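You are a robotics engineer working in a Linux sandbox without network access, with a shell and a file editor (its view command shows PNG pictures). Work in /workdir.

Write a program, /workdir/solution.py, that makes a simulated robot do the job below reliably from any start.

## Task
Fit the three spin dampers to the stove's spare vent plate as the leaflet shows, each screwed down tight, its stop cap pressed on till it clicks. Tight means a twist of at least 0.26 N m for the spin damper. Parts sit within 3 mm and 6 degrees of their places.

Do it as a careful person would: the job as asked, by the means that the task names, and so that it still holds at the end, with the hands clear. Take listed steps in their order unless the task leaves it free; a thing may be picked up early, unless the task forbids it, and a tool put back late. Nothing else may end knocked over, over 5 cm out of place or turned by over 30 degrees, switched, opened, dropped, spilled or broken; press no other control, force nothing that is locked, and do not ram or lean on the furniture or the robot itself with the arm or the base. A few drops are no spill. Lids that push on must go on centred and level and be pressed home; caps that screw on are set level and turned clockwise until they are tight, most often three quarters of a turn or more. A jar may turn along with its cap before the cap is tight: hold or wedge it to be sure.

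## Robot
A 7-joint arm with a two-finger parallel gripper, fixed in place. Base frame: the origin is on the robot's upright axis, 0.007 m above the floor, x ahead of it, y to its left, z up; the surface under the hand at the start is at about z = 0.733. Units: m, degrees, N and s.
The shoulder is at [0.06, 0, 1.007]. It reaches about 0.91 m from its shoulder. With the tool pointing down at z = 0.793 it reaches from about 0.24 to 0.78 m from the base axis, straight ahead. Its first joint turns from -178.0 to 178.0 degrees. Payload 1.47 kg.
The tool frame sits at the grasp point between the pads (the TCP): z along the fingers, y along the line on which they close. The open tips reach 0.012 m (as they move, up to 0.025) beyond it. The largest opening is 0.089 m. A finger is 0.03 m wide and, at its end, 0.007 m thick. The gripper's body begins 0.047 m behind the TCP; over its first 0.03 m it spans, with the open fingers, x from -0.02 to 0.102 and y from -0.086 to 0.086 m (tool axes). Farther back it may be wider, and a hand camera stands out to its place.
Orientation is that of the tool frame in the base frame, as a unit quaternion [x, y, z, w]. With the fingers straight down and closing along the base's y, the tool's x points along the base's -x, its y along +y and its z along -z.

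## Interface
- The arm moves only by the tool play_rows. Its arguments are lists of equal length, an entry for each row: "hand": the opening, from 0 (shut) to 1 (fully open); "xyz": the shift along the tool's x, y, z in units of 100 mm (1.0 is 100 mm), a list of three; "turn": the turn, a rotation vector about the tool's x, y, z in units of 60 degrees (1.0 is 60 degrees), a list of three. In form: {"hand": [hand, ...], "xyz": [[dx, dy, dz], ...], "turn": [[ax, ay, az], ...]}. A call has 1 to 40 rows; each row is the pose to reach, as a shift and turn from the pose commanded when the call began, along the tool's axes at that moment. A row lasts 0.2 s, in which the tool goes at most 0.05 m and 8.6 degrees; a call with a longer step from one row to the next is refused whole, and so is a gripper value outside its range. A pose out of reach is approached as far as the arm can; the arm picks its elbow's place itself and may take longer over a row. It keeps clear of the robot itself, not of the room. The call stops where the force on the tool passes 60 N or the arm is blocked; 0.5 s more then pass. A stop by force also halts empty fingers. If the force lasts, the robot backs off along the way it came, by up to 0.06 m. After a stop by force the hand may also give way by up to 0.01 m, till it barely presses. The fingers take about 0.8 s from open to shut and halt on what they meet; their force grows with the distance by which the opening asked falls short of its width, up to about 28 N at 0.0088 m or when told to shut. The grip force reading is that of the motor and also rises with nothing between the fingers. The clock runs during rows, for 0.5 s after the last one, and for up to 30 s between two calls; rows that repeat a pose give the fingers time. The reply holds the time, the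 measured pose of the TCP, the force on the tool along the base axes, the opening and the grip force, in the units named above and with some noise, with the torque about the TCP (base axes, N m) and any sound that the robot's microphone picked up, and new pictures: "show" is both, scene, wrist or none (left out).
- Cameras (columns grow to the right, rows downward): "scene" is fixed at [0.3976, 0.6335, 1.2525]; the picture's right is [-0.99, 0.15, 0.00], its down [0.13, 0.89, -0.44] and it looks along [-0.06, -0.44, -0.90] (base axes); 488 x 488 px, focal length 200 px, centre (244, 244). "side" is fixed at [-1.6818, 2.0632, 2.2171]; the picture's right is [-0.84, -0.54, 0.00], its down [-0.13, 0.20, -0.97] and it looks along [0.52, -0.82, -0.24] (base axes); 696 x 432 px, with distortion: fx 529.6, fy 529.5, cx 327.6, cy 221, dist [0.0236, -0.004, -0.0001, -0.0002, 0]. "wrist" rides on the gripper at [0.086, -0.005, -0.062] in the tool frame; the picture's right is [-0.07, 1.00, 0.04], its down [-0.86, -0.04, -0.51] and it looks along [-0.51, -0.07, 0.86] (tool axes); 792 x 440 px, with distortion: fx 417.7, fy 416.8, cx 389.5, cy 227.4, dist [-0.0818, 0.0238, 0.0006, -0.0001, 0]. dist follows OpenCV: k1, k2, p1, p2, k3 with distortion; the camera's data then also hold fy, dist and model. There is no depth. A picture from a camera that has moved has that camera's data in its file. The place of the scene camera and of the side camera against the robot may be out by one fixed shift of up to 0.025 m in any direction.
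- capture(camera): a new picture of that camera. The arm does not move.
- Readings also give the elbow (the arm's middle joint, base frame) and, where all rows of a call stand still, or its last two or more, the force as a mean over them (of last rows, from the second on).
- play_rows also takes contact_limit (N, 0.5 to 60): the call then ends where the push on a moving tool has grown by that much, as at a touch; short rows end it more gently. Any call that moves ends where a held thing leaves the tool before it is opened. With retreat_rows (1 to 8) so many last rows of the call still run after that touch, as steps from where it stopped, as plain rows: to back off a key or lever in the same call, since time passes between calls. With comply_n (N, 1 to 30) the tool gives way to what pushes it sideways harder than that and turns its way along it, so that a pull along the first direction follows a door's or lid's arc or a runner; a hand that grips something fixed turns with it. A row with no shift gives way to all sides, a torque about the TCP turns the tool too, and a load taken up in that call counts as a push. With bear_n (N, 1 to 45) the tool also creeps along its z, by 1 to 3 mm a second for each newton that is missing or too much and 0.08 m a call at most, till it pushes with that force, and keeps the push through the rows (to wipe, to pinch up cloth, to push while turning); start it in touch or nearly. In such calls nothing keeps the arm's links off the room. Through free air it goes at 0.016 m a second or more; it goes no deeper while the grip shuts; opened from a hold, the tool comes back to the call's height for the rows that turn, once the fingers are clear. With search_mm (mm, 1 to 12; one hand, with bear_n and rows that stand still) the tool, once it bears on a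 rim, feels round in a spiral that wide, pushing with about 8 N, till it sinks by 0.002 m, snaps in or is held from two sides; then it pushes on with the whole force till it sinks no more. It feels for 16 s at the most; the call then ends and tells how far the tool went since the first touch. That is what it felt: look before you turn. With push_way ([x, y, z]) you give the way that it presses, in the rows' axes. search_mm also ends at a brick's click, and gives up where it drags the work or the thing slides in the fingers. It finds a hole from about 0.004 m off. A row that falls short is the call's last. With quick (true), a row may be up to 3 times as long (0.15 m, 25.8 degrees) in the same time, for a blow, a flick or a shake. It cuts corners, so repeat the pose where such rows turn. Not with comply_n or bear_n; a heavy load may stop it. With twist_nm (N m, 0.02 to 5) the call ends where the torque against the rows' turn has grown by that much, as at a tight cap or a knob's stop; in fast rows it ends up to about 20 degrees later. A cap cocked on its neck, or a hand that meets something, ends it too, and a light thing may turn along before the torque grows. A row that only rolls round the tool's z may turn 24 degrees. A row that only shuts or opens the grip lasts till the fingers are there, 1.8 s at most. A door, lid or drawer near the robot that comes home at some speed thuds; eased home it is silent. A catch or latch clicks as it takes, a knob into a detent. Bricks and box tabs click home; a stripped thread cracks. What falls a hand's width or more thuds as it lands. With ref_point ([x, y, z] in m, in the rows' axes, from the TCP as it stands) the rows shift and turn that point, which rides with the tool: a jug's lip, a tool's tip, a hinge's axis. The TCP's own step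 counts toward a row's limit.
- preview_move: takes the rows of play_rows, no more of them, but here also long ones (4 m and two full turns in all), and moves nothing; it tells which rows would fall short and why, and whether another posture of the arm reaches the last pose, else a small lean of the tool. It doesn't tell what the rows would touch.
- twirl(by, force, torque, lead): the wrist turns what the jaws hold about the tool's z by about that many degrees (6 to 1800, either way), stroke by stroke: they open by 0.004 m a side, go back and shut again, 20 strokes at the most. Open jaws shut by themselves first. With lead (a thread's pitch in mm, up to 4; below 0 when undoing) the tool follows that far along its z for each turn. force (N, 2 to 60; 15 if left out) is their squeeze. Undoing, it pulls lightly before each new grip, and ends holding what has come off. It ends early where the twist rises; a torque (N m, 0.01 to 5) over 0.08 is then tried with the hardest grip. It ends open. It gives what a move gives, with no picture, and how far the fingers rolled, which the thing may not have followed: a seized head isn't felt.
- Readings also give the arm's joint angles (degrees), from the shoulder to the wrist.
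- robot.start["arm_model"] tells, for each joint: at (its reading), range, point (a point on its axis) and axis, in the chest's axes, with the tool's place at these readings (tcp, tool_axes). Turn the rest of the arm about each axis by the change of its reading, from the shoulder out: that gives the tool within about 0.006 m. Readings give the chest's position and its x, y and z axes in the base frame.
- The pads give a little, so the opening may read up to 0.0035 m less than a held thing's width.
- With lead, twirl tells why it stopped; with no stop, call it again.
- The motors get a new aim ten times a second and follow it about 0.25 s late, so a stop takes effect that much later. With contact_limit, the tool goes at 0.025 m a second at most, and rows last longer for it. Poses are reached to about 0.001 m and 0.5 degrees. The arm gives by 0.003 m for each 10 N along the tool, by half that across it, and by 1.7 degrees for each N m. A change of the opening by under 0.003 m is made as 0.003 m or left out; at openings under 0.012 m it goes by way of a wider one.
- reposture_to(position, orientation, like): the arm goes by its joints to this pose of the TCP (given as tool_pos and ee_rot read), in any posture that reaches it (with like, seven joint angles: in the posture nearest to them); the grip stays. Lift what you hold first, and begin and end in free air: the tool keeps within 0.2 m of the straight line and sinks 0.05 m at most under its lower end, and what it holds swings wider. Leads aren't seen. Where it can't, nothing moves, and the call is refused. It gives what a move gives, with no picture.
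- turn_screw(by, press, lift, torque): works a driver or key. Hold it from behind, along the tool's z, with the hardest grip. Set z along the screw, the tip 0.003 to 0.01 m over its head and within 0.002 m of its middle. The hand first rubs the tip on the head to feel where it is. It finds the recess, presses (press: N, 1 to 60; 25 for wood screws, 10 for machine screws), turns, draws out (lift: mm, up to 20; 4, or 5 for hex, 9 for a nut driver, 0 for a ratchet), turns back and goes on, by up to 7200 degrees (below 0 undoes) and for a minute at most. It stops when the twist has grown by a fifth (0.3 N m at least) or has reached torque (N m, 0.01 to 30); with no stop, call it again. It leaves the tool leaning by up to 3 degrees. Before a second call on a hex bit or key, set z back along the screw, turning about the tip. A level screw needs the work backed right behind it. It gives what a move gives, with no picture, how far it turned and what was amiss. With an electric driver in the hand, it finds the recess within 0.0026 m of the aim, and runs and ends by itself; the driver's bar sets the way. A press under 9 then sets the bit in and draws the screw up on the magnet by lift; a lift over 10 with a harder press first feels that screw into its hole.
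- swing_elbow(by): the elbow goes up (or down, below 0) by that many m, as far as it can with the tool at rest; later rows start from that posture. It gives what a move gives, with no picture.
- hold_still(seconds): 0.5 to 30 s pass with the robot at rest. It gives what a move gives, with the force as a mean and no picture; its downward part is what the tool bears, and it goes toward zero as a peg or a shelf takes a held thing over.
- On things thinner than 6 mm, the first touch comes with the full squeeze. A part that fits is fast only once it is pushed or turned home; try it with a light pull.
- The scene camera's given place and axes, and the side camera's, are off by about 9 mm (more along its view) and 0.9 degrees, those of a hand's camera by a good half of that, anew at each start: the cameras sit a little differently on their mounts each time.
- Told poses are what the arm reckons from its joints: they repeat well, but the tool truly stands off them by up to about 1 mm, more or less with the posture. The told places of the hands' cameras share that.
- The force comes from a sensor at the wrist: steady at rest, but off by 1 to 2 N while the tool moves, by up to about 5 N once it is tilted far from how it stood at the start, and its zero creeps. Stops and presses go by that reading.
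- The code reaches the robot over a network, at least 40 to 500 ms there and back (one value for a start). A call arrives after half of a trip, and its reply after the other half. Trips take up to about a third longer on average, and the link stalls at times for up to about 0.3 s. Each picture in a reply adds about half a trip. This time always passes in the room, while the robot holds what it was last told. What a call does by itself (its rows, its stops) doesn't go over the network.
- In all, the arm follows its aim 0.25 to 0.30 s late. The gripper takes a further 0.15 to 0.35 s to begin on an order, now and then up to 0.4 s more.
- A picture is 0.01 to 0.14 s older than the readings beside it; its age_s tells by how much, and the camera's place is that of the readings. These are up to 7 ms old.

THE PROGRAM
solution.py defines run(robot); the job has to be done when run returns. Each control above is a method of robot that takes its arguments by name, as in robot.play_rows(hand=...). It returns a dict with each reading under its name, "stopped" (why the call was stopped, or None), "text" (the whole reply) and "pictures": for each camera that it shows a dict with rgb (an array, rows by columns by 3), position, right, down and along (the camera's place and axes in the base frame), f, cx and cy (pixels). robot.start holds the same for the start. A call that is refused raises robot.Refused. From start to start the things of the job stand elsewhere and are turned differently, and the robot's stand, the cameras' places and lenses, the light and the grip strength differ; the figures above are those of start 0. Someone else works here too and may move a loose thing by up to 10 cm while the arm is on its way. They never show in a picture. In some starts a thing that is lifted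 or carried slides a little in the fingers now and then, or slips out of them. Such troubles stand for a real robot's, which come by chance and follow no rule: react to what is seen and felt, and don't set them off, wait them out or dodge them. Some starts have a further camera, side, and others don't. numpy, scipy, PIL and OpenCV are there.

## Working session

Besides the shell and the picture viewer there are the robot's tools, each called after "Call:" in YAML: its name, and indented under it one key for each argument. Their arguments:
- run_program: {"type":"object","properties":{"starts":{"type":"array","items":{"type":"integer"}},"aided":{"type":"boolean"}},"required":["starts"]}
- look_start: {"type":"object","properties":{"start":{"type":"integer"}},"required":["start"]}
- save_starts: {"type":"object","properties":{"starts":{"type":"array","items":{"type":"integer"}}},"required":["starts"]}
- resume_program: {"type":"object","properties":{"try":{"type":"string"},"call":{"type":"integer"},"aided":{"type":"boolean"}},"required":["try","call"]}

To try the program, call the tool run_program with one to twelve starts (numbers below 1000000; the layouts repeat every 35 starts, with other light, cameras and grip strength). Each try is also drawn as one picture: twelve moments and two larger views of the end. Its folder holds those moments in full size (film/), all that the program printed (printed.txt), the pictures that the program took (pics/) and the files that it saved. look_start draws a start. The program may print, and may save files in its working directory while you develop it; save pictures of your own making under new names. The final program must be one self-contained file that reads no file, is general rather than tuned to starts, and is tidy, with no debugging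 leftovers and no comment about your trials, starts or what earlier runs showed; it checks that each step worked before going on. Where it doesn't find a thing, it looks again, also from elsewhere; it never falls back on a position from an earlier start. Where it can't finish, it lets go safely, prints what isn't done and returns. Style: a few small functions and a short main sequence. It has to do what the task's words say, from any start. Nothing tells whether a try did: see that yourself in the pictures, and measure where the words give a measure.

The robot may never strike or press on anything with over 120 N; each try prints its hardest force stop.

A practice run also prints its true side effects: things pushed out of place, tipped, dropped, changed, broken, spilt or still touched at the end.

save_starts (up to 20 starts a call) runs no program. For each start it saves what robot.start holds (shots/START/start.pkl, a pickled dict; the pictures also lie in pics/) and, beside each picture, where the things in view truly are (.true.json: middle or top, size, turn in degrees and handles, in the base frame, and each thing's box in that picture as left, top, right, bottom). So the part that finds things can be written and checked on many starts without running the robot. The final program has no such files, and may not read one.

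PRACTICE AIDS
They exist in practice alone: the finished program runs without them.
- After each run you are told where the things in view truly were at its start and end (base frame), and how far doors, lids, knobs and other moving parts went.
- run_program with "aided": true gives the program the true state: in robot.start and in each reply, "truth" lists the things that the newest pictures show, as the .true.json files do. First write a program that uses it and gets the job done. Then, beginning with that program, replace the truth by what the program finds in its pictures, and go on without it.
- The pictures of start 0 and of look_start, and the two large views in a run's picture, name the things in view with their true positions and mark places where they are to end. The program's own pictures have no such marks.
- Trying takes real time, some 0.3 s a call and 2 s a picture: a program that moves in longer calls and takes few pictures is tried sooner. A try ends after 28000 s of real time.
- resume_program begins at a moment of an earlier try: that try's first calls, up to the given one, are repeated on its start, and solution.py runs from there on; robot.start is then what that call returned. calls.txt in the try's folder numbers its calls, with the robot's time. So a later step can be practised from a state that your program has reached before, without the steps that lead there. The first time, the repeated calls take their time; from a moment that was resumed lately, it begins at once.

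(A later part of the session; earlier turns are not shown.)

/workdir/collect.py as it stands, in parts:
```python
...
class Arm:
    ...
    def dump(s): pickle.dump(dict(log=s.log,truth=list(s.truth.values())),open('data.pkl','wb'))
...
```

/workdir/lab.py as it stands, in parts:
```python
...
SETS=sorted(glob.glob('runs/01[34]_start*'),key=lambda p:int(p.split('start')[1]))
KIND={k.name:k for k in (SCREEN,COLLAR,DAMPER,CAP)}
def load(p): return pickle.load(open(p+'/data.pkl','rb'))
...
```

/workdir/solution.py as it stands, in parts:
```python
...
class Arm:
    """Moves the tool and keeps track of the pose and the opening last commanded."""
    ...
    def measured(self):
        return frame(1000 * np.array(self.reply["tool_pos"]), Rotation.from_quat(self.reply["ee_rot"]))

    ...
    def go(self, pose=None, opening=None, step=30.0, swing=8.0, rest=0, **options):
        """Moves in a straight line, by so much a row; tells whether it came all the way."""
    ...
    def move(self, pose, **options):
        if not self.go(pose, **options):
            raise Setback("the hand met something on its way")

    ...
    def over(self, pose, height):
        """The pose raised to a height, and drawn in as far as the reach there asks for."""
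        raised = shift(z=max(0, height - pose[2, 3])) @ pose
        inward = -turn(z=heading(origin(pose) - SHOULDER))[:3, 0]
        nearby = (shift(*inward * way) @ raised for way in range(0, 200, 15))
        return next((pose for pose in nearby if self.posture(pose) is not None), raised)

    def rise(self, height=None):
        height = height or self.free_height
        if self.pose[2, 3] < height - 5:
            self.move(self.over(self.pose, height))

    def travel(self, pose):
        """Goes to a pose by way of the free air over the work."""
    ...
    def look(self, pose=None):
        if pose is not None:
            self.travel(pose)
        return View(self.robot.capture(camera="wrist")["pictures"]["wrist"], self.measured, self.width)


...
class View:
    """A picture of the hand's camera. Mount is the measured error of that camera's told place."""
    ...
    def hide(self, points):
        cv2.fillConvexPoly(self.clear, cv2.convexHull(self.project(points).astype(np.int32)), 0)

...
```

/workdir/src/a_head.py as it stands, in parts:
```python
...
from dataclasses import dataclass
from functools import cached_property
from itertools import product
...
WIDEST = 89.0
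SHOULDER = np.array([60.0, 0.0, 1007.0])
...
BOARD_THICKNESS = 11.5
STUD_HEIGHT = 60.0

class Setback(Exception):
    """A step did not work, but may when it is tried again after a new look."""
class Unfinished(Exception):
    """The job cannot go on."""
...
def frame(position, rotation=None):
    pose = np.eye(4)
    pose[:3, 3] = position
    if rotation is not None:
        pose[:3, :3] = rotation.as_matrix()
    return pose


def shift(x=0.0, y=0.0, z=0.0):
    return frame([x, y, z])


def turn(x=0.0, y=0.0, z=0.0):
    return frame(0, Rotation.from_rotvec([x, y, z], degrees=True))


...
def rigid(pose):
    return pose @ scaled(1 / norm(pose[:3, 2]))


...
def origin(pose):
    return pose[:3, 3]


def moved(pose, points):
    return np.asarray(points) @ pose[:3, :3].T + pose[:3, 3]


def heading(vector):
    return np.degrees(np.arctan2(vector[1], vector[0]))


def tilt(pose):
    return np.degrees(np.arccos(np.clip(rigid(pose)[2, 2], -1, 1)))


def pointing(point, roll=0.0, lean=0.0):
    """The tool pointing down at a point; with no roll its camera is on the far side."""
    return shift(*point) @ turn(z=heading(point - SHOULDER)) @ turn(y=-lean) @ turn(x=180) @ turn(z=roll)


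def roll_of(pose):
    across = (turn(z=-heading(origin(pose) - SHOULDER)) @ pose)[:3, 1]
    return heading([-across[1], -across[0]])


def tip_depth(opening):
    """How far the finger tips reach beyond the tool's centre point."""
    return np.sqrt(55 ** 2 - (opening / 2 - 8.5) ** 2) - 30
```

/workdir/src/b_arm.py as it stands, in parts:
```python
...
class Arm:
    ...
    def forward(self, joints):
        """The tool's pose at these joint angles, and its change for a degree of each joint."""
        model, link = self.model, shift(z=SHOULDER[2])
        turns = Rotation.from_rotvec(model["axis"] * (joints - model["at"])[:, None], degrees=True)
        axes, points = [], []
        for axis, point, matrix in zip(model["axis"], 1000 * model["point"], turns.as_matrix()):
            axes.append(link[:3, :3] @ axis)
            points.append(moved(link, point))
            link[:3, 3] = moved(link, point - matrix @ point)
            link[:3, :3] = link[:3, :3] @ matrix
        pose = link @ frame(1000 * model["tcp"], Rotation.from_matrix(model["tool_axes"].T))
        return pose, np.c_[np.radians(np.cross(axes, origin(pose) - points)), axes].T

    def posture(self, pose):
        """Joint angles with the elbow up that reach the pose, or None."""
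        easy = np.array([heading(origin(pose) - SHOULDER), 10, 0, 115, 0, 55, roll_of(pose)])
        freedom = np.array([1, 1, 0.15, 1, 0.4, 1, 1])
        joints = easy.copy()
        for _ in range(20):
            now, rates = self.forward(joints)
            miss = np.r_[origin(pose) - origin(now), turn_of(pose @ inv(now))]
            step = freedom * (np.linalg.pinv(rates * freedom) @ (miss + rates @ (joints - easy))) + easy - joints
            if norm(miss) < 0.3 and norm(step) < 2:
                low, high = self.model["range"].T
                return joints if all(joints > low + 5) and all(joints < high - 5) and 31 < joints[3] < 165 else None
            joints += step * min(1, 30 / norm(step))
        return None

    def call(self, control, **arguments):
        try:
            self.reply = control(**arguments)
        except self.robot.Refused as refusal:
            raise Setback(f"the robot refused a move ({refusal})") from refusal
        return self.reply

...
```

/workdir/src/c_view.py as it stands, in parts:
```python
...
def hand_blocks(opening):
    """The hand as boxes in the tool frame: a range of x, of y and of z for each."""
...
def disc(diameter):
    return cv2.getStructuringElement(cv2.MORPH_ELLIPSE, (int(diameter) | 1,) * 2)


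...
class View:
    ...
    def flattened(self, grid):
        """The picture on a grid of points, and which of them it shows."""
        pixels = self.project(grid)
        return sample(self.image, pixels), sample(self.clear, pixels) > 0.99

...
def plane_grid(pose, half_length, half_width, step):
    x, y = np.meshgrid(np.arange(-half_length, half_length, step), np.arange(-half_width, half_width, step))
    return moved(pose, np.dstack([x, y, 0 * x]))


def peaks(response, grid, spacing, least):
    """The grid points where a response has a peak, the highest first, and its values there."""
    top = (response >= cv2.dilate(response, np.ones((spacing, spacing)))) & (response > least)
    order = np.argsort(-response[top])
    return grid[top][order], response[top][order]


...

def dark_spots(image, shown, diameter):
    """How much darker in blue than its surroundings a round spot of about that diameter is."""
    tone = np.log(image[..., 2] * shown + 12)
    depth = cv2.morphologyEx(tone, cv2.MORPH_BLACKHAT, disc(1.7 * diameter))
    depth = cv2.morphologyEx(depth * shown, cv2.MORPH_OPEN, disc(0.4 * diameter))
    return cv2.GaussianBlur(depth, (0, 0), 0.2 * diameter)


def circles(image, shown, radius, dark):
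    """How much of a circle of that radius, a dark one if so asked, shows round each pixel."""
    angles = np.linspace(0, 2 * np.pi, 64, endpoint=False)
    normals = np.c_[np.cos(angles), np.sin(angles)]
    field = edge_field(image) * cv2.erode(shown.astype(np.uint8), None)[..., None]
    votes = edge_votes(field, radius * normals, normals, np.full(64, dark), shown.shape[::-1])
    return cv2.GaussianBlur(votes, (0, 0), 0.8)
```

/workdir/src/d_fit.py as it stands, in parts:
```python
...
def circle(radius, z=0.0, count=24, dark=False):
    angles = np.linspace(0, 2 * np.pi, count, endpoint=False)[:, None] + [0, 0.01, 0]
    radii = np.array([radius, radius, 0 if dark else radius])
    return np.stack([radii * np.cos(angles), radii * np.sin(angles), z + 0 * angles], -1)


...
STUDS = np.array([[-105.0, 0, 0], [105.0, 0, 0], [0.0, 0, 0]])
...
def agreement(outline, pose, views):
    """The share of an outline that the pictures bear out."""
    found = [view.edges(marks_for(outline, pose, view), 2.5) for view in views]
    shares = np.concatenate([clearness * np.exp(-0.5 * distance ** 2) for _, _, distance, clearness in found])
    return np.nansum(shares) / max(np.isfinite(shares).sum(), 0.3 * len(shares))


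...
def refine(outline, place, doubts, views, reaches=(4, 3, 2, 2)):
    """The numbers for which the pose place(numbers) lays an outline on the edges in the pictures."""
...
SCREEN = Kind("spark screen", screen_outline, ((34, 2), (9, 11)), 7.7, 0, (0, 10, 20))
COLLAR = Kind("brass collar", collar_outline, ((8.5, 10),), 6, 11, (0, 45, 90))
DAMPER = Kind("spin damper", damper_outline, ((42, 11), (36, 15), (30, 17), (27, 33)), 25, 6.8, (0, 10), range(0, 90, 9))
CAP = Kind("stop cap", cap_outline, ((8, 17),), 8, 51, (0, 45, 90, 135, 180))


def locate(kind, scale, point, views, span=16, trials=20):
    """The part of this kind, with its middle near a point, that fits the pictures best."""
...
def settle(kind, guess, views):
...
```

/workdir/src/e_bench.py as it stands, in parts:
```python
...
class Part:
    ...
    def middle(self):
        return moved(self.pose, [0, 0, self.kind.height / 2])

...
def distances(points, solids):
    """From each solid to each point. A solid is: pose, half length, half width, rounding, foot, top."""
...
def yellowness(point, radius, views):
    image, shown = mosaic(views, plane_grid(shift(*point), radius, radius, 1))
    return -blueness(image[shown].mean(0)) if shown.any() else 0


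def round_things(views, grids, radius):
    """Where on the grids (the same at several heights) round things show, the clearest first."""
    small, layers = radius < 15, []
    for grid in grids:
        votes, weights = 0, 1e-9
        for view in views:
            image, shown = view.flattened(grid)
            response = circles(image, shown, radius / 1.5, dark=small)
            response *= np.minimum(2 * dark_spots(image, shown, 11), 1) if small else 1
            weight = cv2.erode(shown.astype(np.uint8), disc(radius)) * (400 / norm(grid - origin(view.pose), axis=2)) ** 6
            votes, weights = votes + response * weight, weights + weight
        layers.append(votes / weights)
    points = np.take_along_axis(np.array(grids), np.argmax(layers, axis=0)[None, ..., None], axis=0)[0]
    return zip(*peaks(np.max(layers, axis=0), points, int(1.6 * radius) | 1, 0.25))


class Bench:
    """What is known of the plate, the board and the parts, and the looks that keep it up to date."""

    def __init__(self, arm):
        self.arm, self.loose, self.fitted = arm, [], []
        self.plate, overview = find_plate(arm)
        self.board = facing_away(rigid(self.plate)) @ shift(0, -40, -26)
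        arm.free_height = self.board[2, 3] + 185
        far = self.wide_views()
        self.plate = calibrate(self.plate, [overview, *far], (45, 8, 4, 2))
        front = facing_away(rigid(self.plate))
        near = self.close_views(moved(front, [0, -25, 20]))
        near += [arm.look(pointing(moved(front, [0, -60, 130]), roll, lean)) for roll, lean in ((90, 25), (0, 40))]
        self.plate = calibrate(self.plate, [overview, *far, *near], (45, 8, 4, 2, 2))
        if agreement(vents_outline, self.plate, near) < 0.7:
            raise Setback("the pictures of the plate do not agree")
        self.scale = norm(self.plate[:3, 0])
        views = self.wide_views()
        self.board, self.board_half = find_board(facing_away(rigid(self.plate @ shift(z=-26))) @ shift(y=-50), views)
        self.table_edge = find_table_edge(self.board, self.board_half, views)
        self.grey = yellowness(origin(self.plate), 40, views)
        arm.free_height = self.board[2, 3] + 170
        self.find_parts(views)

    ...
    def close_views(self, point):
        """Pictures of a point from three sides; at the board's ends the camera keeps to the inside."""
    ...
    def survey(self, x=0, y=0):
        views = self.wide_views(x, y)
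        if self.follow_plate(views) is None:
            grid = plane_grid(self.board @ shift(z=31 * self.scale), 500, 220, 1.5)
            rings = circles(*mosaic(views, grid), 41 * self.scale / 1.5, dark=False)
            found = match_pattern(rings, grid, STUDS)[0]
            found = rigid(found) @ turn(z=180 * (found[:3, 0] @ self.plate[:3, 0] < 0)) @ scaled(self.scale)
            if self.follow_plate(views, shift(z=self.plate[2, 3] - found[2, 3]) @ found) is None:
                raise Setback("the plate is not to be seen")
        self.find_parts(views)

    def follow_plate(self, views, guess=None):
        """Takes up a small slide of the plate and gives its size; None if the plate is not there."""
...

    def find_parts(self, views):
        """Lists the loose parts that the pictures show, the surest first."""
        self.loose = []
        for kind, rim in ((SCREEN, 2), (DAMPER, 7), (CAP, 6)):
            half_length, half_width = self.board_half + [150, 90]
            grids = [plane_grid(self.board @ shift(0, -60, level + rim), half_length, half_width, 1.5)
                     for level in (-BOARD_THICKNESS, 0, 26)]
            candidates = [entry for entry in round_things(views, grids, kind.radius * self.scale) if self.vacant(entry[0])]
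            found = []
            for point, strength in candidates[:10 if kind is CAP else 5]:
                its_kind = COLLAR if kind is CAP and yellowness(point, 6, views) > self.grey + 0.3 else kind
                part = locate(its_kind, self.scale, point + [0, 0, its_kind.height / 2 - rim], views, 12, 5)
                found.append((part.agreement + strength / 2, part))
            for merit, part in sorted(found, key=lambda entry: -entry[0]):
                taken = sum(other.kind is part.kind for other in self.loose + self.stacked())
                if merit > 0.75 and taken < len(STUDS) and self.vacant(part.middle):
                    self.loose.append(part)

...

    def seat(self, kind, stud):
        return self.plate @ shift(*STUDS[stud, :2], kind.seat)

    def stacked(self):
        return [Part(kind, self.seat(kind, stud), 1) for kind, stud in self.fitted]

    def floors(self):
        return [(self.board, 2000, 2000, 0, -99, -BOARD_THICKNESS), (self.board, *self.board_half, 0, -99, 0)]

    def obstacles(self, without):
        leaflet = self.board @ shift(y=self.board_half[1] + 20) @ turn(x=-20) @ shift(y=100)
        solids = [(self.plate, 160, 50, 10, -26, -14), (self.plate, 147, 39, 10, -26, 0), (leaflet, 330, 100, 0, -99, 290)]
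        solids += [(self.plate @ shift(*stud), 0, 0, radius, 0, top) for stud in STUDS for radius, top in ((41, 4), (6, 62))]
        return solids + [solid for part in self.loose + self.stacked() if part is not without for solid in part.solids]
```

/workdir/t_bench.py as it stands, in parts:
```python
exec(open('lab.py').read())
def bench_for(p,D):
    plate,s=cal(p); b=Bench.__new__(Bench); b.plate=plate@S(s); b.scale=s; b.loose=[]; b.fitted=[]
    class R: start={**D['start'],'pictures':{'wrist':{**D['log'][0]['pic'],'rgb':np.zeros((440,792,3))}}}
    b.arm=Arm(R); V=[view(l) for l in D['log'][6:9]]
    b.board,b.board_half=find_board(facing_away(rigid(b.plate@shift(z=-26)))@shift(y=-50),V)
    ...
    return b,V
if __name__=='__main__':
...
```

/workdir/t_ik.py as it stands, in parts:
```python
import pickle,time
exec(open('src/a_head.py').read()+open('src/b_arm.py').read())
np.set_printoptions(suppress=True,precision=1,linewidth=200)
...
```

```bash
cd /workdir && python - <<'E'
s=open('src/c_view.py').read()
a=s.index("def dark_spots"); b=s.index("def circles")
s=s[:a]+s[b:]+'''def dark_spots(image, shown, radius):
    """How clearly a small round thing, darker in blue than all that runs along the grid, shows at each pixel."""
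    tone, length = np.log(image[..., 2] * shown + 12), int(3.8 * radius) | 1
    depth = shown * np.min([cv2.morphologyEx(tone, cv2.MORPH_BLACKHAT, np.ones(bar)) for bar in ((1, length), (length, 1))], 0)
    spot = cv2.GaussianBlur(depth, (0, 0), 0.55 * radius) - cv2.GaussianBlur(depth, (0, 0), 1.6 * radius)
    return np.sqrt(np.maximum(spot, 0)) * circles(np.dstack([100 * np.exp(-depth)] * 3), shown, radius, dark=True)


'''
s=s.replace("def circles(image, shown, radius, dark):","def circles(image, shown, radius, dark=False):")
open('src/c_view.py','w').write(s)
s=open('src/e_bench.py').read()
a=s.index("def round_things"); b=s.index("class Bench")
s=s[:a]+'''def seen_in_all(finder, views, grid, radius):
    """A finder's response on a grid, as a mean over the pictures in which the nearest count most."""
    votes, weights = 0, 1e-9
    for view in views:
        image, shown = view.flattened(grid)
        weight = cv2.erode(shown.astype(np.uint8), disc(radius + 7)) * (400 / norm(grid - origin(view.pose), axis=2)) ** 5
        votes, weights = votes + weight * finder(image, shown, radius), weights + weight
    return votes / weights


'''+s[b:]
a=s.index("    def find_parts"); b=s.index("    def seat(")
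s=s[:a]+'''    def candidates(self, views, finder, radius, height):
        """Points on the table, the board or the plate where a finder responds, the clearest first."""
        half_length, half_width = self.board_half + [150, 90]
        grids = np.array([plane_grid(self.board @ shift(0, -60, level + height), half_length, half_width, 1.5)
                          for level in (-BOARD_THICKNESS, 0, 26)])
        on_plate = (abs(moved(inv(self.plate), grids[0])[..., :2]) < [156, 48]).all(2)
        layers = np.array([seen_in_all(finder, views, grid, radius * self.scale / 1.5) for grid in grids])
        layers *= [~on_plate, ~on_plate, on_plate]
        points = np.take_along_axis(grids, layers.argmax(0)[None, ..., None], axis=0)[0]
        return [entry for entry in zip(*peaks(layers.max(0), points, int(1.4 * radius) | 1, 0.2)) if self.vacant(entry[0])]

    def find_parts(self, views):
        """Lists the loose parts that the pictures show, the surest first."""
        self.loose = []
        for sought, finder, height in ((SCREEN, circles, 2), (DAMPER, circles, 7), (CAP, dark_spots, 6)):
            found = []
            for point, strength in self.candidates(views, finder, sought.radius, height)[:20 if sought is CAP else 5]:
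                kind = COLLAR if sought is CAP and yellowness(point, 6, views) > self.grey + 0.28 else sought
                if kind is not CAP or self.vacant(point, 42):
                    part = locate(kind, self.scale, point + [0, 0, kind.height / 2 - height], views, 10, 5)
                    found.append((part.agreement + strength, part))
            for merit, part in sorted(found, key=lambda entry: -entry[0]):
                taken = sum(other.kind is part.kind for other in self.loose + self.stacked())
                if merit > 0.85 and taken < len(STUDS) and self.vacant(part.middle):
                    self.loose.append(part)

    def vacant(self, point, from_studs=10):
        """Whether a further loose part could lie here."""
        return (moved(inv(self.table_edge), point)[1] > 3
                and norm(moved(inv(self.plate), point)[:2] - STUDS[:, :2], axis=1).min() > from_studs
                and all(norm((point - part.middle)[:2]) > part.kind.radius * self.scale + 2 for part in self.loose))

'''+s[b:]
s=s.replace("41 * self.scale / 1.5, dark=False)","41 * self.scale / 1.5)")
open('src/e_bench.py','w').write(s)
s=open('src/b_arm.py').read()
s=s.replace('''"""The tool's pose at these joint angles, and its change for a degree of each joint."""''','''"""At these joint angles: the tool's pose, the joints' axes and a point on each of them."""''')
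s=s.replace("return pose, np.c_[np.radians(np.cross(axes, origin(pose) - points)), axes].T","return pose, np.array(axes), np.array(points)")
s=s.replace("            now, rates = self.forward(joints)\n","            now, axes, points = self.forward(joints)\n            rates = np.c_[np.radians(np.cross(axes, origin(now) - points)), axes].T\n")
open('src/b_arm.py','w').write(s)
E
cat > src/f_plan.py <<'E'
# ---------------------------------------------------------------- choosing grips

@dataclass
class Grip:
    part: Part
    tool: np.ndarray  # the tool's pose as it takes the part
    opening: float    # before it shuts
    lean: float       # of the tool against the part's axis; above 0 the camera is toward the part's top

    @property
    def held(self):
        """The part's pose in the tool frame."""
        return inv(self.tool) @ self.part.pose


@lru_cache
def hand_points(opening):
    points = []
    for block in hand_blocks(opening):
        spacing = 3 if block[2][1] > 0 else 11
        box = np.array(list(product(*(np.linspace(*ends, int(np.ptp(ends) / spacing) + 2) for ends in block))))
        points.append(box[(box[..., None] == np.array(block)).any((1, 2))])
    return np.vstack(points)


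def crowding(bench, tool, openings, solids):
    """How tight it is round the hand: 0 with room on all sides, infinite if it does not fit or reach."""
    points = moved(tool, np.vstack([hand_points(round(opening)) for opening in openings]))
    if distances(points, bench.floors()).min() < 1.2:
        return np.inf
    joints = bench.arm.posture(tool)
    if joints is None or distances(bench.arm.forward(joints)[2][5:6], bench.floors() + solids).min() < 65:
        return np.inf
    near = distances(origin(tool)[None], solids)[:, 0] < 220
    gaps = distances(points, [solid for solid, counts in zip(solids, near) if counts] + bench.floors()).min(1)
    return np.inf if gaps.min() < 0.8 else np.maximum(5 - gaps, 0).sum()


def grips(part):
    """All ways to take a part between the pads, each with a cost, the plainest first."""
    kind, scale = part.kind, norm(part.pose[:3, 0])
    poses = [part.pose] + [part.pose @ shift(z=kind.height) @ turn(x=180)] * (kind is COLLAR)
    options = []
    for pose in poses:
        lying = tilt(pose)
        if kind is not DAMPER:
            pose = pose @ turn(z=heading(-pose[2, :2]))
        for yaw, lean in product(range(0, 360, 90 if kind is DAMPER else 15), range(-30, 181, 5)):
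            axes = rigid(pose @ shift(z=kind.hold if abs(lean) < 45 else 0.45 * kind.height)) @ turn(z=yaw) @ turn(x=180) @ turn(y=lean)
            slant = tilt(axes @ turn(x=180))
            if slant > 50 or lean and (abs(lean) < 15 or abs(axes[2, 1]) > 0.26):
                continue
            for aside, depth, room in product((0, 7, -7, 11, -11), (4, 2.5), (14, 7)):
                cost = (slant / 4 + abs(roll_of(axes)) / 60 + abs(aside) / 2 + 3 * (4 - depth) + (14 - room) / 2
                        + (40 + abs(lean) * (0.3 + 0.2 * (lean > 45)) + 100 * abs(axes[2, 1])) * (lean != 0))
                tool = axes @ shift(aside, 0, depth - tip_depth(kind.width * scale))
                options.append((cost, Grip(Part(kind, pose, part.agreement), tool, kind.width * scale + room, lean)))
    return sorted(options, key=lambda option: option[0])


def choose_grip(bench, part):
    """The best grip for which there is room, and from which the part can go to a stud or be set down."""
    solids, best = bench.obstacles(without=part) + part.solids[:-1], (np.inf, None)
    for cost, grip in grips(part):
        if cost > best[0] - 2:
            break
        cost += crowding(bench, grip.tool, (grip.opening, part.kind.width * bench.scale), solids)
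        if (cost < best[0] - 0.5 and crowding(bench, grip.tool @ shift(z=-APPROACH), (grip.opening,), solids) < np.inf
                and (grip.lean == 0 or choose_rest(bench, grip, without=part) is not None)):
            best = (cost, grip)
    if best[1] is None:
        raise Setback(f"there is no room to grip a {part.kind.name}")
    return best[1]


def lowest(part):
    rims = [circle(radius, z)[:, 0] for radius, height in part.kind.body for z in (0, height)]
    return moved(part.pose, np.vstack(rims))[:, 2].min()


def choose_rest(bench, grip, without=None):
    """A tool pose that sets the held part down on a free spot of the board: upright, or else on its side."""
    kind, solids = grip.part.kind, bench.obstacles(without)
    spots = plane_grid(bench.board, *bench.board_half - kind.radius - 15, 20).reshape(-1, 3)
    room = np.minimum(distances(spots, solids).min(0) - kind.radius, 45)
    costs = abs(norm((spots - SHOULDER)[:, :2], axis=1) - 540) / 10 + norm(spots - grip.part.middle, axis=1) / 20 - room
    pitch = min(grip.lean if grip.lean <= 90 else grip.lean - 90, 60)
    for spot, roll in product(spots[np.argsort(costs)[:30]], sorted(range(-160, 161, 20), key=abs)):
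        tool = pointing(spot, roll) @ turn(y=pitch)
        part = Part(kind, tool @ grip.held, 0)
        bottom = min(lowest(part) - 0.7, moved(tool, hand_points(round(kind.width * bench.scale)))[:, 2].min() - 1.5)
        down = shift(*spot[:2] - part.middle[:2], spot[2] - bottom)
        if lowest(part) - bottom > 4:
            return None
        if (distances(spot[None], solids).min() > kind.radius * bench.scale + 5
                and crowding(bench, down @ tool, (grip.opening + 8,), solids) < 6):
            return down @ tool
    return None


E
sed -i 's/^from functools import cached_property/from functools import cached_property, lru_cache/; s/^STUD_HEIGHT = 60.0/STUD_HEIGHT = 60.0\nAPPROACH = 40.0/' src/a_head.py
cat > t_grip.py <<'E'
__name__='x'
exec(open('t_bench.py').read())
for p in SETS:
    D=load(p); b,V=bench_for(p,D)
    b.loose=[Part(KIND[n],P,q) for _,n,P,q in pickle.load(open(p+'/parts.pkl','rb'))]; o=[]
    for kind in (SCREEN,COLLAR,DAMPER,CAP):
        for part in [t for t in b.loose if t.kind is kind]:
            t0=time.time()
            try:
                g=choose_grip(b,part); h=moved(g.held,[0,0,kind.hold]); dt=time.time()-t0
                if g.lean or abs(h[0])>1 or dt>2: o.append('%s t%d lean%d slant%d x%.0f d%.1f room%d %.0fs'%(kind.name[-6:],tilt(part.pose),g.lean,tilt(g.tool@turn(x=180)),h[0],tip_depth(kind.width*b.scale)-h[2],g.opening-kind.width*b.scale+.1,dt))
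            except Setback: o.append('NONE %s t%d %.0fs'%(kind.name,tilt(part.pose),time.time()-t0))
        b.loose=[t for t in b.loose if t.kind is not kind]; b.fitted+=[(kind,i) for i in range(3)]
    print(p[-2:],' | '.join(o))
E
python t_bench.py; python t_grip.py
```

```text
t0 edge -90 12 [('spin damper', 8)] [('spin damper', array([-426.5, -142.8,  -28.5]), np.float64(0.73))] 7
t1 edge -85 12 [] [] 7
t5 edge -87 12 [('spin damper', 5)] [] 7
t7 edge -97 12 [] [] 7
t8 edge -85 12 [] [] 7
12 edge -90 12 [('brass collar', 5)] [] 7
15 edge -92 12 [] [] 7
17 edge -87 12 [] [] 8
18 edge -90 12 [] [] 7
20 edge -85 12 [] [] 7
22 edge -92 12 [] [] 6
26 edge -90 12 [] [] 6
33 edge -88 12 [] [] 7
t0 screen t0 lean15 slant15 x-7 d2.5 room14 6s | collar t0 lean0 slant0 x11 d2.5 room14 0s
t1 op cap t90 lean90 slant0 x-7 d4.0 room14 0s
t5 NONE brass collar t46 2s | op cap t0 lean0 slant0 x11 d4.0 room14 0s
t7 screen t0 lean15 slant15 x-11 d4.0 room14 4s | op cap t0 lean0 slant0 x11 d4.0 room14 0s
t8 collar t90 lean90 slant0 x-6 d4.0 room14 1s | damper t9 lean25 slant23 x-11 d4.0 room14 3s | op cap t88 lean85 slant3 x-7 d4.0 room14 0s
12 collar t1 lean0 slant1 x7 d2.5 room14 0s | collar t0 lean0 slant0 x7 d2.5 room14 0s | damper t12 lean0 slant12 x7 d4.0 room14 0s | op cap t179 lean175 slant4 x-7 d3.6 room14 4s | op cap t0 lean0 slant0 x11 d4.0 room14 0s
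15 collar t88 lean85 slant3 x-10 d4.1 room14 1s | collar t0 lean0 slant0 x7 d4.0 room14 0s | op cap t0 lean0 slant0 x11 d4.0 room14 0s
17 screen t16 lean20 slant3 x-11 d2.5 room14 3s | damper t8 lean0 slant8 x7 d4.0 room14 0s | op cap t88 lean90 slant1 x-7 d4.0 room14 1s
18 screen t0 lean20 slant19 x-11 d2.5 room14 7s | NONE stop cap t88 1s
20 screen t0 lean20 slant20 x-11 d4.0 room14 7s | damper t0 lean15 slant15 x-7 d4.0 room14 1s
22 collar t89 lean95 slant4 x9 d2.4 room14 1s
26 
33 collar t89 lean85 slant5 x-5 d4.1 room14 1s | damper t8 lean15 slant8 x-0 d2.5 room14 1s | op cap t135 lean120 slant15 x0 d2.3 room14 0s
```

```bash
cd /workdir
python - <<'E'
s=open('src/f_plan.py').read()
s=s.replace("+ (40 + abs(lean) * (0.3 + 0.2 * (lean > 45)) + 100 * abs(axes[2, 1])) * (lean != 0))","+ (40 + abs(lean) / 2 + 100 * abs(axes[2, 1])) * (lean != 0) + 40 * (lean > 90))")
open('src/f_plan.py','w').write(s)
E
cat > src/g_act.py <<'E'
# ---------------------------------------------------------------- taking and setting down

def measure(bench, rough):
    """Looks closely at a loose part and at its neighbours; gives the part as it truly lies."""
    views = bench.close_views(rough.middle)
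    part = locate(rough.kind, bench.scale, rough.middle, views, 12 + rough.kind.radius / 3)
    if part.agreement < 0.57:
        raise Setback(f"a {rough.kind.name} is not where it seemed to be")
    bench.loose.remove(rough)
    for i, other in enumerate(bench.loose):
        if norm(other.middle - part.middle) < 45 + other.kind.radius + part.kind.radius:
            closer = locate(other.kind, bench.scale, other.middle, views, 10, 5)
            bench.loose[i] = closer if closer.agreement > 0.57 else other
    bench.loose.append(part)
    return part


def pick(bench, grip):
    arm, part = bench.arm, grip.part
    arm.go(opening=grip.opening)
    view = arm.look(grip.tool @ shift(z=-APPROACH))
    slide = refine(part.kind.outline, lambda numbers: shift(*numbers) @ part.pose, [2, 2], [view], (6, 3, 2))
    if norm(slide) > 2.5 or agreement(part.kind.outline, shift(*slide) @ part.pose, [view]) < 0.4:
        raise Setback(f"the {part.kind.name} has been moved")
    arm.move(grip.tool @ shift(z=-18), step=5, contact_limit=6)
    arm.move(grip.tool, step=2, contact_limit=6)
    arm.go(opening=0)
    if abs(arm.width - part.kind.width * bench.scale) > 1.5:
        arm.go(opening=grip.opening)
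        raise Setback(f"the fingers did not get the {part.kind.name}")
    bench.grip = grip
    arm.move(arm.over(arm.pose, arm.pose[2, 3] + 35), step=6)


def let_go(bench):
    """Opens the fingers a little and draws them back."""
    arm, bench.grip = bench.arm, None
    arm.go(opening=arm.width + 9)
    arm.move(arm.pose @ shift(z=-30), step=6)


def set_down(bench):
    """Puts the part in the hand on a free spot of the board, and notes where it should now lie."""
    arm, grip = bench.arm, bench.grip
    rest = choose_rest(bench, grip)
    rest = grip.tool if rest is None else rest
    arm.travel(shift(z=20) @ rest)
    arm.go(rest, step=1.5, contact_limit=4)
    bench.loose.insert(0, Part(grip.part.kind, arm.pose @ grip.held, 1))
    let_go(bench)


def fetch(bench, rough):
    """Ends with the part held upright from above; one that cannot be taken so is first laid better."""
    for _ in range(5):
        part = measure(bench, rough)
        pick(bench, choose_grip(bench, part))
        bench.loose.remove(part)
        if bench.grip.lean == 0:
            return
        set_down(bench)
        rough = bench.loose[0]
    raise Setback(f"the {rough.kind.name} will not stand upright")


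# ---------------------------------------------------------------- fitting

def over_stud(bench, stud, held):
    """The tool's pose when the held part's foot is on the stud's top, with the camera to the side."""
    top = moved(bench.plate, STUDS[stud] + [0, 0, STUD_HEIGHT])
    tool = pointing(top, 75 if moved(inv(bench.board), top)[0] < 0 else -75)
    return tool @ shift(*-origin(held))


def thread_on(bench, stud):
    """Slides the part in the hand down a stud as far as it goes freely, and lets go of it."""
    arm, kind = bench.arm, bench.grip.part.kind
    entry = over_stud(bench, stud, bench.grip.held)
    view = arm.look(shift(z=15) @ entry)
    view.hide(moved(arm.measured @ bench.grip.held, circle(kind.radius + 4, kind.height / 3)[:, 0]))
    slide = bench.follow_plate([view])
    if slide is None or slide > 3:
        raise Setback("the plate has been moved")
    way = (STUD_HEIGHT - FREE_SEAT.get(kind, kind.seat)) * bench.scale
    for _ in range(3):
        for depth, step in ((min(22, way - 4), 1.5), (way - 6, 4), (way - 0.5, 1.5)):
            left = arm.pose[2, 3] - entry[2, 3] + depth
            if left > 1 and not arm.go(shift(z=-left) @ arm.pose, step=step, contact_limit=4):
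                break
        if entry[2, 3] - arm.measured[2, 3] > way - min(7, way / 2):
            return let_go(bench)
        arm.go(rest=3, bear_n=6, search_mm=4)
    raise Setback(f"the {kind.name} does not go onto the stud")


def seen_on(bench, kind, stud):
    """The part of this kind that sits on the stud, at its place or on its way there; else None."""
    seat = bench.seat(kind, stud)
    views = bench.close_views(moved(seat, [0, 0, kind.height / 2]))
    bench.follow_plate(views)
    lifts = np.arange(0, FREE_SEAT.get(kind, kind.seat) - kind.seat + 1, 2)
    guesses = [bench.seat(kind, stud) @ shift(z=lift) @ turn(z=spin) for lift in lifts for spin in kind.spins]
    part = max((settle(kind, guess, views) for guess in guesses), key=lambda part: part.agreement)
    off = moved(inv(bench.seat(kind, stud)), part.middle) - [0, 0, kind.height / 2]
    sits = part.agreement > 0.45 and norm(off[:2]) < 2 and -2.5 < off[2] < lifts[-1] + 4 and tilt(part.pose) < 8
    return part if sits else None


def twist(arm, readings=3):
    return np.mean([arm.call(arm.robot.hold_still, seconds=0.5)["ft_torque"][2] for _ in range(readings)])


def tighten(arm, slack):
    """Turns on in small steps, and tells whether the twist came up to tight."""
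    for step in range(40):
        felt = twist(arm) - slack
        if felt > TIGHT:
            return True
        if step > 12 and felt < 0.07:
            return False
        arm.go(arm.pose @ turn(z=0.7 if felt > 0.22 else 1.5))
    return False


def screw_down(bench, damper, stud):
    """Turns the damper clockwise by its wings, stroke by stroke, till it is tight on the collar."""
    arm, width = bench.arm, DAMPER.width * bench.scale
    sink = LEAD * bench.scale / 360
    height, home = damper.pose[2, 3], bench.seat(DAMPER, stud)[2, 3]
    axis = origin(bench.seat(DAMPER, stud))[:2]
    over_foot = 22 * bench.scale + tip_depth(width)

    def hand(roll, foot):
        return pointing(np.r_[axis, foot + over_foot], roll)

    roll = (heading(hand(0, 0)[:3, 0]) - heading(damper.pose[:3, 0]) + 160) % 90 - 160
    arm.go(opening=width + 14)
    arm.travel(hand(roll, height + 25))
    arm.move(hand(roll, height), step=3, contact_limit=6)
    snug = False
    for _ in range(24):
        slack = twist(arm, 6) if snug else 0
        arm.go(opening=0)
        if abs(arm.width - width) > 2:
            raise Setback("the fingers did not get the damper's wings")
        if snug and tighten(arm, slack):
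            return let_go(bench)
        snug = False
        while not snug and roll_of(arm.pose) < 150:
            target = min(roll_of(arm.pose) + 110, 160)
            snug = not arm.go(hand(target, height - (target - roll) * sink - 1),
                              swing=3 if height - home < 2 else 5, twist_nm=0.1)
        reached = roll_of(arm.measured)
        height = max(height - (reached - roll) * sink, home)
        roll = (reached + 160) % 90 - 160
        arm.go(opening=width + 14)
        for back in ((reached + roll) / 2, roll):
            arm.move(hand(back, height), swing=8)
    raise Setback("the damper does not come tight")


def press_cap(bench, stud):
    """Presses the cap with the shut finger tips, harder and harder, till it clicks."""
    arm = bench.arm
    top = moved(bench.seat(CAP, stud), [0, 0, CAP.height])
    arm.go(opening=0)
    arm.travel(pointing(top) @ shift(z=-tip_depth(0) - 12))
    arm.go(shift(z=-14) @ arm.pose, step=1, contact_limit=3)
    for force in (8, 12, 16, 21, 26, 32, 38, 45):
        if "snap" in arm.reply["text"]:
            break
        arm.go(rest=8, bear_n=force, comply_n=2)
    clicked = "snap" in arm.reply["text"]
    arm.move(shift(z=35) @ arm.pose, step=5)
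    arm.go(opening=WIDEST)
    if not clicked:
        raise Setback("the stop cap did not click")


def recover(bench):
    """After a setback: puts down what the hand holds and leaves it open in free air."""
    arm = bench.arm
    try:
        if bench.grip and abs(arm.width - bench.grip.part.kind.width * bench.scale) < 2:
            arm.rise()
            set_down(bench)
    except Setback:
        pass
    bench.grip = None
    arm.go(opening=max(arm.width + 9, 28))
    arm.go(arm.over(arm.pose, arm.free_height))
    arm.go(opening=WIDEST)


def fit(bench, kind, stud):
    """Brings a part of this kind onto the stud, fastens it if it needs that, and sees that it sits."""
    threaded = False
    for attempt in range(ATTEMPTS):
        try:
            if attempt:
                bench.survey(*((0, 0), (60, -40), (-60, 40))[(attempt - 1) % 3])
            part = seen_on(bench, kind, stud) if threaded else None
            if part is None:
                stock = sorted((part for part in bench.loose if part.kind is kind), key=lambda part: tilt(part.pose) > 30)
                if not stock:
                    raise Setback(f"no loose {kind.name} is to be seen")
                fetch(bench, stock[attempt % len(stock)])
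                threaded = True
                thread_on(bench, stud)
                part = seen_on(bench, kind, stud)
            if part is None:
                raise Setback(f"the {kind.name} does not sit on its stud")
            if kind is DAMPER:
                screw_down(bench, part, stud)
                seen_on(bench, kind, stud)
            if kind is CAP:
                press_cap(bench, stud)
                seen_on(bench, kind, stud)
            return bench.fitted.append((kind, stud))
        except Setback as setback:
            reason = str(setback)
            recover(bench)
    raise Unfinished(reason)


def run(robot):
    arm = Arm(robot)
    try:
        bench = Bench(arm)
        for kind, stud in product((SCREEN, COLLAR, DAMPER, CAP), range(len(STUDS))):
            fit(bench, kind, stud)
        arm.rise(arm.free_height + 80)
    except (Setback, Unfinished) as reason:
        print("Not finished:", reason)
E
python - <<'E'
s=open('/workdir/src/a_head.py').read()
s=s.replace("APPROACH = 40.0\n","APPROACH = 40.0\nLEAD = 1.25    # of the studs' thread\nTIGHT = 0.36   # N m; the job asks for 0.26\nATTEMPTS = 8\n")
open('/workdir/src/a_head.py','w').write(s)
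s=open('/workdir/src/d_fit.py').read()
s=s.replace('''(0, 45, 90, 135, 180))
''','''(0, 45, 90, 135, 180))
FREE_SEAT = {DAMPER: 14.5, CAP: 52}  # where they stop before they are screwed or pressed home
''')
open('/workdir/src/d_fit.py','w').write(s)
E
cat > src/x_debug.py <<'E'


# ================================================================ DEBUG TAIL
import pickle, traceback, sys
np.set_printoptions(suppress=True, precision=1, linewidth=250)
_LOG = open('log.txt', 'w'); _PICS = []; _S = dict(depth=0, t=0, n=0, truth=[], setbacks=[])
def _log(*a): print('%4d %4d' % (_S['n'], _S['t']) + ' ' * _S['depth'], *a, file=_LOG, flush=True)
def _d(x):
    if isinstance(x, Part):
        t = [t for t in _S['truth'] if t['name'] == x.kind.name and norm(np.multiply(t['centre'], 1000) - x.middle) < 15]
        return '%s@%s t%.0f q%.2f' % (x.kind.name.split()[1], x.middle, tilt(x.pose), x.agreement) + (' err%s tt%d' % (x.middle - np.multiply(t[0]['centre'], 1000), t[0]['tilt']) if t else '')
    if isinstance(x, Grip): return 'grip lean%d slant%.0f roll%.0f held%s open%.0f' % (x.lean, tilt(x.tool @ turn(x=180)), roll_of(x.tool), origin(x.held), x.opening)
    if isinstance(x, Kind): return x.name
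    if isinstance(x, (float, np.floating)): return '%.3f' % x
    if isinstance(x, (int, bool, str, type(None))): return str(x)
    return ''
def _wrap(owner, name, enter=True, callers=None):
    space = owner if isinstance(owner, dict) else None
    f = space[name] if space else getattr(owner, name)
    def g(*a, **k):
        if callers and sys._getframe(1).f_code.co_name not in callers: return f(*a, **k)
        if enter: _log('>' + name, *[_d(x) for x in a])
        _S['depth'] += 1
        try: r = f(*a, **k)
        except Setback as e:
            if not hasattr(e, 'seen'): e.seen = 1; _log('!!SETBACK', name, e); _S['setbacks'].append(str(e)[:34])
            raise
        finally: _S['depth'] -= 1
        if r is not None or name in ('seen_on', 'follow_plate'): _log('<' + name, _d(r) or (r if isinstance(r, np.ndarray) and r.ndim == 1 else ''))
        if name == 'find_parts':
            _S['bench'] = a[0]
            _log('  plate', origin(a[0].plate), 's %.3f' % a[0].scale, 'mount', origin(View.mount), [(t['centre'], t['yaw']) for t in _S['truth'] if t['name'] == 'vent plate'])
            for p in a[0].loose: _log('  .', _d(p))
        return r
    if space: space[name] = g
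    else: setattr(owner, name, g)
for _n in 'fit measure pick set_down thread_on seen_on screw_down tighten press_cap recover'.split():
    if _n in globals(): _wrap(globals(), _n)
for _n in 'choose_grip twist in_hand'.split():
    if _n in globals(): _wrap(globals(), _n, False)
_wrap(globals(), 'agreement', False, ('pick', 'follow_plate', '__init__', 'find_plate', 'in_hand'))
_wrap(globals(), 'refine', False, ('pick', 'follow_plate', 'in_hand'))
_wrap(globals(), 'locate', False, ('measure',))
for _n in ('survey', 'find_parts', 'follow_plate'): _wrap(Bench, _n, _n == 'survey')
def max(*a, **k):
    import builtins
    r = builtins.max(*a, **k)
    if isinstance(r, Part) and sys._getframe(1).f_code.co_name == 'seen_on': _log('best', _d(r))
    return r
class _Robot:
    def __init__(s, r): s.r = r; s.start = r.start; s.Refused = r.Refused; s.last = r.start
    def __getattr__(s, name):
        def g(**k):
            r = getattr(s.r, name)(**k); _S['n'] += 1; _S['t'] = r.get('time_s', _S['t'])
            if name == 'capture':
                _S['truth'] = r.get('truth', []); pic = {a: b for a, b in r['pictures']['wrist'].items() if a != 'rgb'}
                pic['rgb'] = cv2.imencode('.jpg', r['pictures']['wrist']['rgb'], [cv2.IMWRITE_JPEG_QUALITY, 97, cv2.IMWRITE_JPEG_SAMPLING_FACTOR, cv2.IMWRITE_JPEG_SAMPLING_FACTOR_444])[1]
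                b = _S.get('bench'); gr = getattr(b, 'grip', None)
                _PICS.append(dict(n=_S['n'], tag=[f.name for f in traceback.extract_stack()[-12:] if f.name not in ('g', 'look', '<listcomp>')][-3:], pic=pic, width=s.last['width'] * 1000, truth=_S['truth'],
                    tool=frame(1000 * np.array(s.last['tool_pos']), Rotation.from_quat(s.last['ee_rot'])), plate=b and b.plate, held=gr and (gr.part.kind.name, gr.held)))
                return r
            s.last = r; opt = {a: b for a, b in k.items() if a not in ('hand', 'xyz', 'turn', 'position', 'orientation', 'like', 'seconds')}
            extra = [l[:200] for l in r['text'].split('\n') if not l.startswith(('time', 'tool_pos', 'ee_rot', 'wrist_f', 'ft_t', 'width', 'gripper_f', 'joint', 'elbow', 'chest', 'truth', 'mean f', 'picture'))]
            if name != 'hold_still':
                _log('~', name[:4], opt or '', 1000 * np.array(r['tool_pos']), 'j7 %.0f' % r['joint angles'][6], 'F', np.array(r['wrist_force']), 'Tz', r['ft_torque'][2], 'w %.1f' % (r['width'] * 1000), *extra)
            return r
        return g
_run = run
def run(robot):
    try: _run(_Robot(robot))
    except Exception: _log(traceback.format_exc()); print('CRASH', traceback.format_exc()[-250:])
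    b = _S.get('bench'); print('fitted', b and len(b.fitted), _S['setbacks'][:6])
    pickle.dump(dict(log=_PICS, mount=View.mount, start={k: v for k, v in robot.start.items() if k != 'pictures'},
                     bench=b and {k: v for k, v in vars(b).items() if k in ('plate', 'scale', 'board', 'board_half', 'table_edge', 'grey')}), open('data.pkl', 'wb'))
E
sed -i 's/self.arm, self.loose, self.fitted = arm, \[\], \[\]/self.arm, self.loose, self.fitted, self.grip = arm, [], [], None/' src/e_bench.py
cat > mk.sh <<'E'
#!/bin/bash
cd /workdir; cat src/[a-w]_*.py > solution.py; [ "$1" = final ] || cat src/x_debug.py >> solution.py; python -m py_compile solution.py && wc -l solution.py
E
chmod +x mk.sh; ./mk.sh
```

```text
1192 solution.py
```

Call:
run_program:
  starts: [26,2]
  aided: true

```text
start 26: the program ran to its end; ended at 1379 s after 743 calls; force stops 0; side effects: none; picture: runs/015_start26/film.png
truly, at the start (base frame, m): vent plate middle [0.624, -0.077, 0.788], turned -95.0 degrees; spark screen middle [0.516, -0.399, 0.748], turned -14.0 degrees; brass collar middle [0.556, 0.225, 0.747], turned 138.0 degrees; spark screen middle [0.619, -0.313, 0.748], turned 96.0 degrees; brass collar middle [0.491, -0.063, 0.747], turned 124.0 degrees; spark screen middle [0.628, -0.408, 0.748], turned 134.0 degrees; brass collar middle [0.484, -0.112, 0.747], turned 117.0 degrees; spin damper middle [0.516, 0.103, 0.76], turned 75.0 degrees; stop cap middle [0.524, 0.005, 0.751], turned 80.0 degrees; spin damper middle [0.669, 0.165, 0.76], turned 91.0 degrees; stop cap middle [0.519, -0.03, 0.751], turned -149.0 degrees; spin damper middle [0.623, 0.281, 0.76], turned -81.0 degrees; stop cap middle [0.439, -0.194, 0.739], turned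 90.0 degrees; damper parts board middle [0.587, -0.073, 0.736], turned -95.0 degrees
truly, at the end (base frame, m): vent plate middle [0.624, -0.077, 0.788], turned -95.0 degrees; spark screen middle [0.634, 0.035, 0.776], turned -49.0 degrees; brass collar middle [0.614, -0.19, 0.787], turned 169.0 degrees; spark screen middle [0.624, -0.077, 0.776], turned -125.0 degrees; spark screen middle [0.614, -0.19, 0.776], turned -129.0 degrees; spin damper middle [0.658, 0.174, 0.76], turned 126.0 degrees; stop cap middle [0.524, 0.005, 0.751], turned 80.0 degrees; spin damper middle [0.508, -0.355, 0.76], turned -38.0 degrees; stop cap middle [0.519, -0.03, 0.751], turned -149.0 degrees; spin damper middle [0.564, 0.243, 0.76], turned -64.0 degrees; stop cap middle [0.439, -0.194, 0.739], turned 90.0 degrees; damper parts board middle [0.587, -0.073, 0.736], turned -95.0 degrees; damper leaflet middle [0.857, -0.149, 0.863], turned -108.0 degrees; spice tin middle [0.569, -0.393, 0.481], turned -85.0 degrees
truly, parts that move: brown mailer front wall turns from 90 (shut) to 0 (open) degrees: 0 at the start, 0 to 0 on the way, 0 at the end; brown mailer right inner wall turns from 90 (shut) to 0 (open) degrees: 0 at the start, 0 to 0 on the way, 0 at the end; brown mailer right outer wall turns from 90 (shut) to 0 (open) degrees: -0 at the start, -0 to -0 on the way, -0 at the end; brown mailer left inner wall turns from 90 (shut) to 0 (open) degrees: 0 at the start, 0 to 0 on the way, 0 at the end; brown mailer left outer wall turns from 90 (shut) to 0 (open) degrees: -0 at the start, -0 to -0 on the way, -0 at the end; brown mailer left front ear turns from 90 (shut) to 0 (open) degrees: -0 at the start, -0 to -0 on the way, -0 at the end; brown mailer back wall turns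 from 90 (shut) to 0 (open) degrees: -0 at the start, -0 to -0 on the way, -0 at the end; brown mailer lid turns from 90 (shut) to 0 (open) degrees: -0 at the start, -0 to -0 on the way, -0 at the end
Not finished: the plate has been moved
fitted 6 ['the fingers did not get the spark ', 'the fingers did not get the spark ', 'the fingers did not get the spark ', 'the fingers did not get the brass ', 'the fingers did not get the brass ', 'the plate has been moved']

start 2: the program ran to its end; ended at 31 s after 26 calls; force stops 0; side effects: none; picture: runs/015_start2/film.png
truly, at the start (base frame, m): vent plate middle [0.516, 0.44, 0.796], turned -48.0 degrees; spark screen middle [0.626, 0.107, 0.756], turned 106.0 degrees; spark screen middle [0.673, 0.269, 0.756], turned -110.0 degrees; brass collar middle [0.35, 0.39, 0.744], turned -10.0 degrees; spark screen middle [0.746, 0.155, 0.756], turned 15.0 degrees; brass collar middle [0.438, 0.364, 0.755], turned 57.0 degrees; spin damper middle [0.207, 0.527, 0.763], turned 36.0 degrees; stop cap middle [0.394, 0.372, 0.759], turned -173.0 degrees; spin damper middle [0.366, 0.611, 0.767], turned 118.0 degrees; stop cap middle [0.462, 0.299, 0.759], turned 45.0 degrees; spin damper middle [0.271, 0.684, 0.767], turned 132.0 degrees; stop cap middle [0.409, 0.309, 0.747], turned 62.0 degrees; damper parts board middle [0.488, 0.415, 0.744], turned -48.0 degrees; damper leaflet middle [0.714, 0.604, 0.871], turned -51.0 degrees
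truly, at the end (base frame, m): vent plate middle [0.516, 0.44, 0.796], turned -48.0 degrees; spark screen middle [0.626, 0.107, 0.756], turned 106.0 degrees; spark screen middle [0.673, 0.269, 0.756], turned -110.0 degrees; spark screen middle [0.746, 0.155, 0.756], turned 15.0 degrees; brass collar middle [0.438, 0.364, 0.755], turned 57.0 degrees; spin damper middle [0.207, 0.527, 0.763], turned 36.0 degrees; stop cap middle [0.394, 0.372, 0.759], turned -173.0 degrees; spin damper middle [0.366, 0.611, 0.767], turned 118.0 degrees; spin damper middle [0.271, 0.684, 0.767], turned 132.0 degrees; damper parts board middle [0.488, 0.415, 0.744], turned -48.0 degrees; damper leaflet middle [0.714, 0.604, 0.871], turned -51.0 degrees
Not finished: the pictures of the plate do not agree
fitted None []
```

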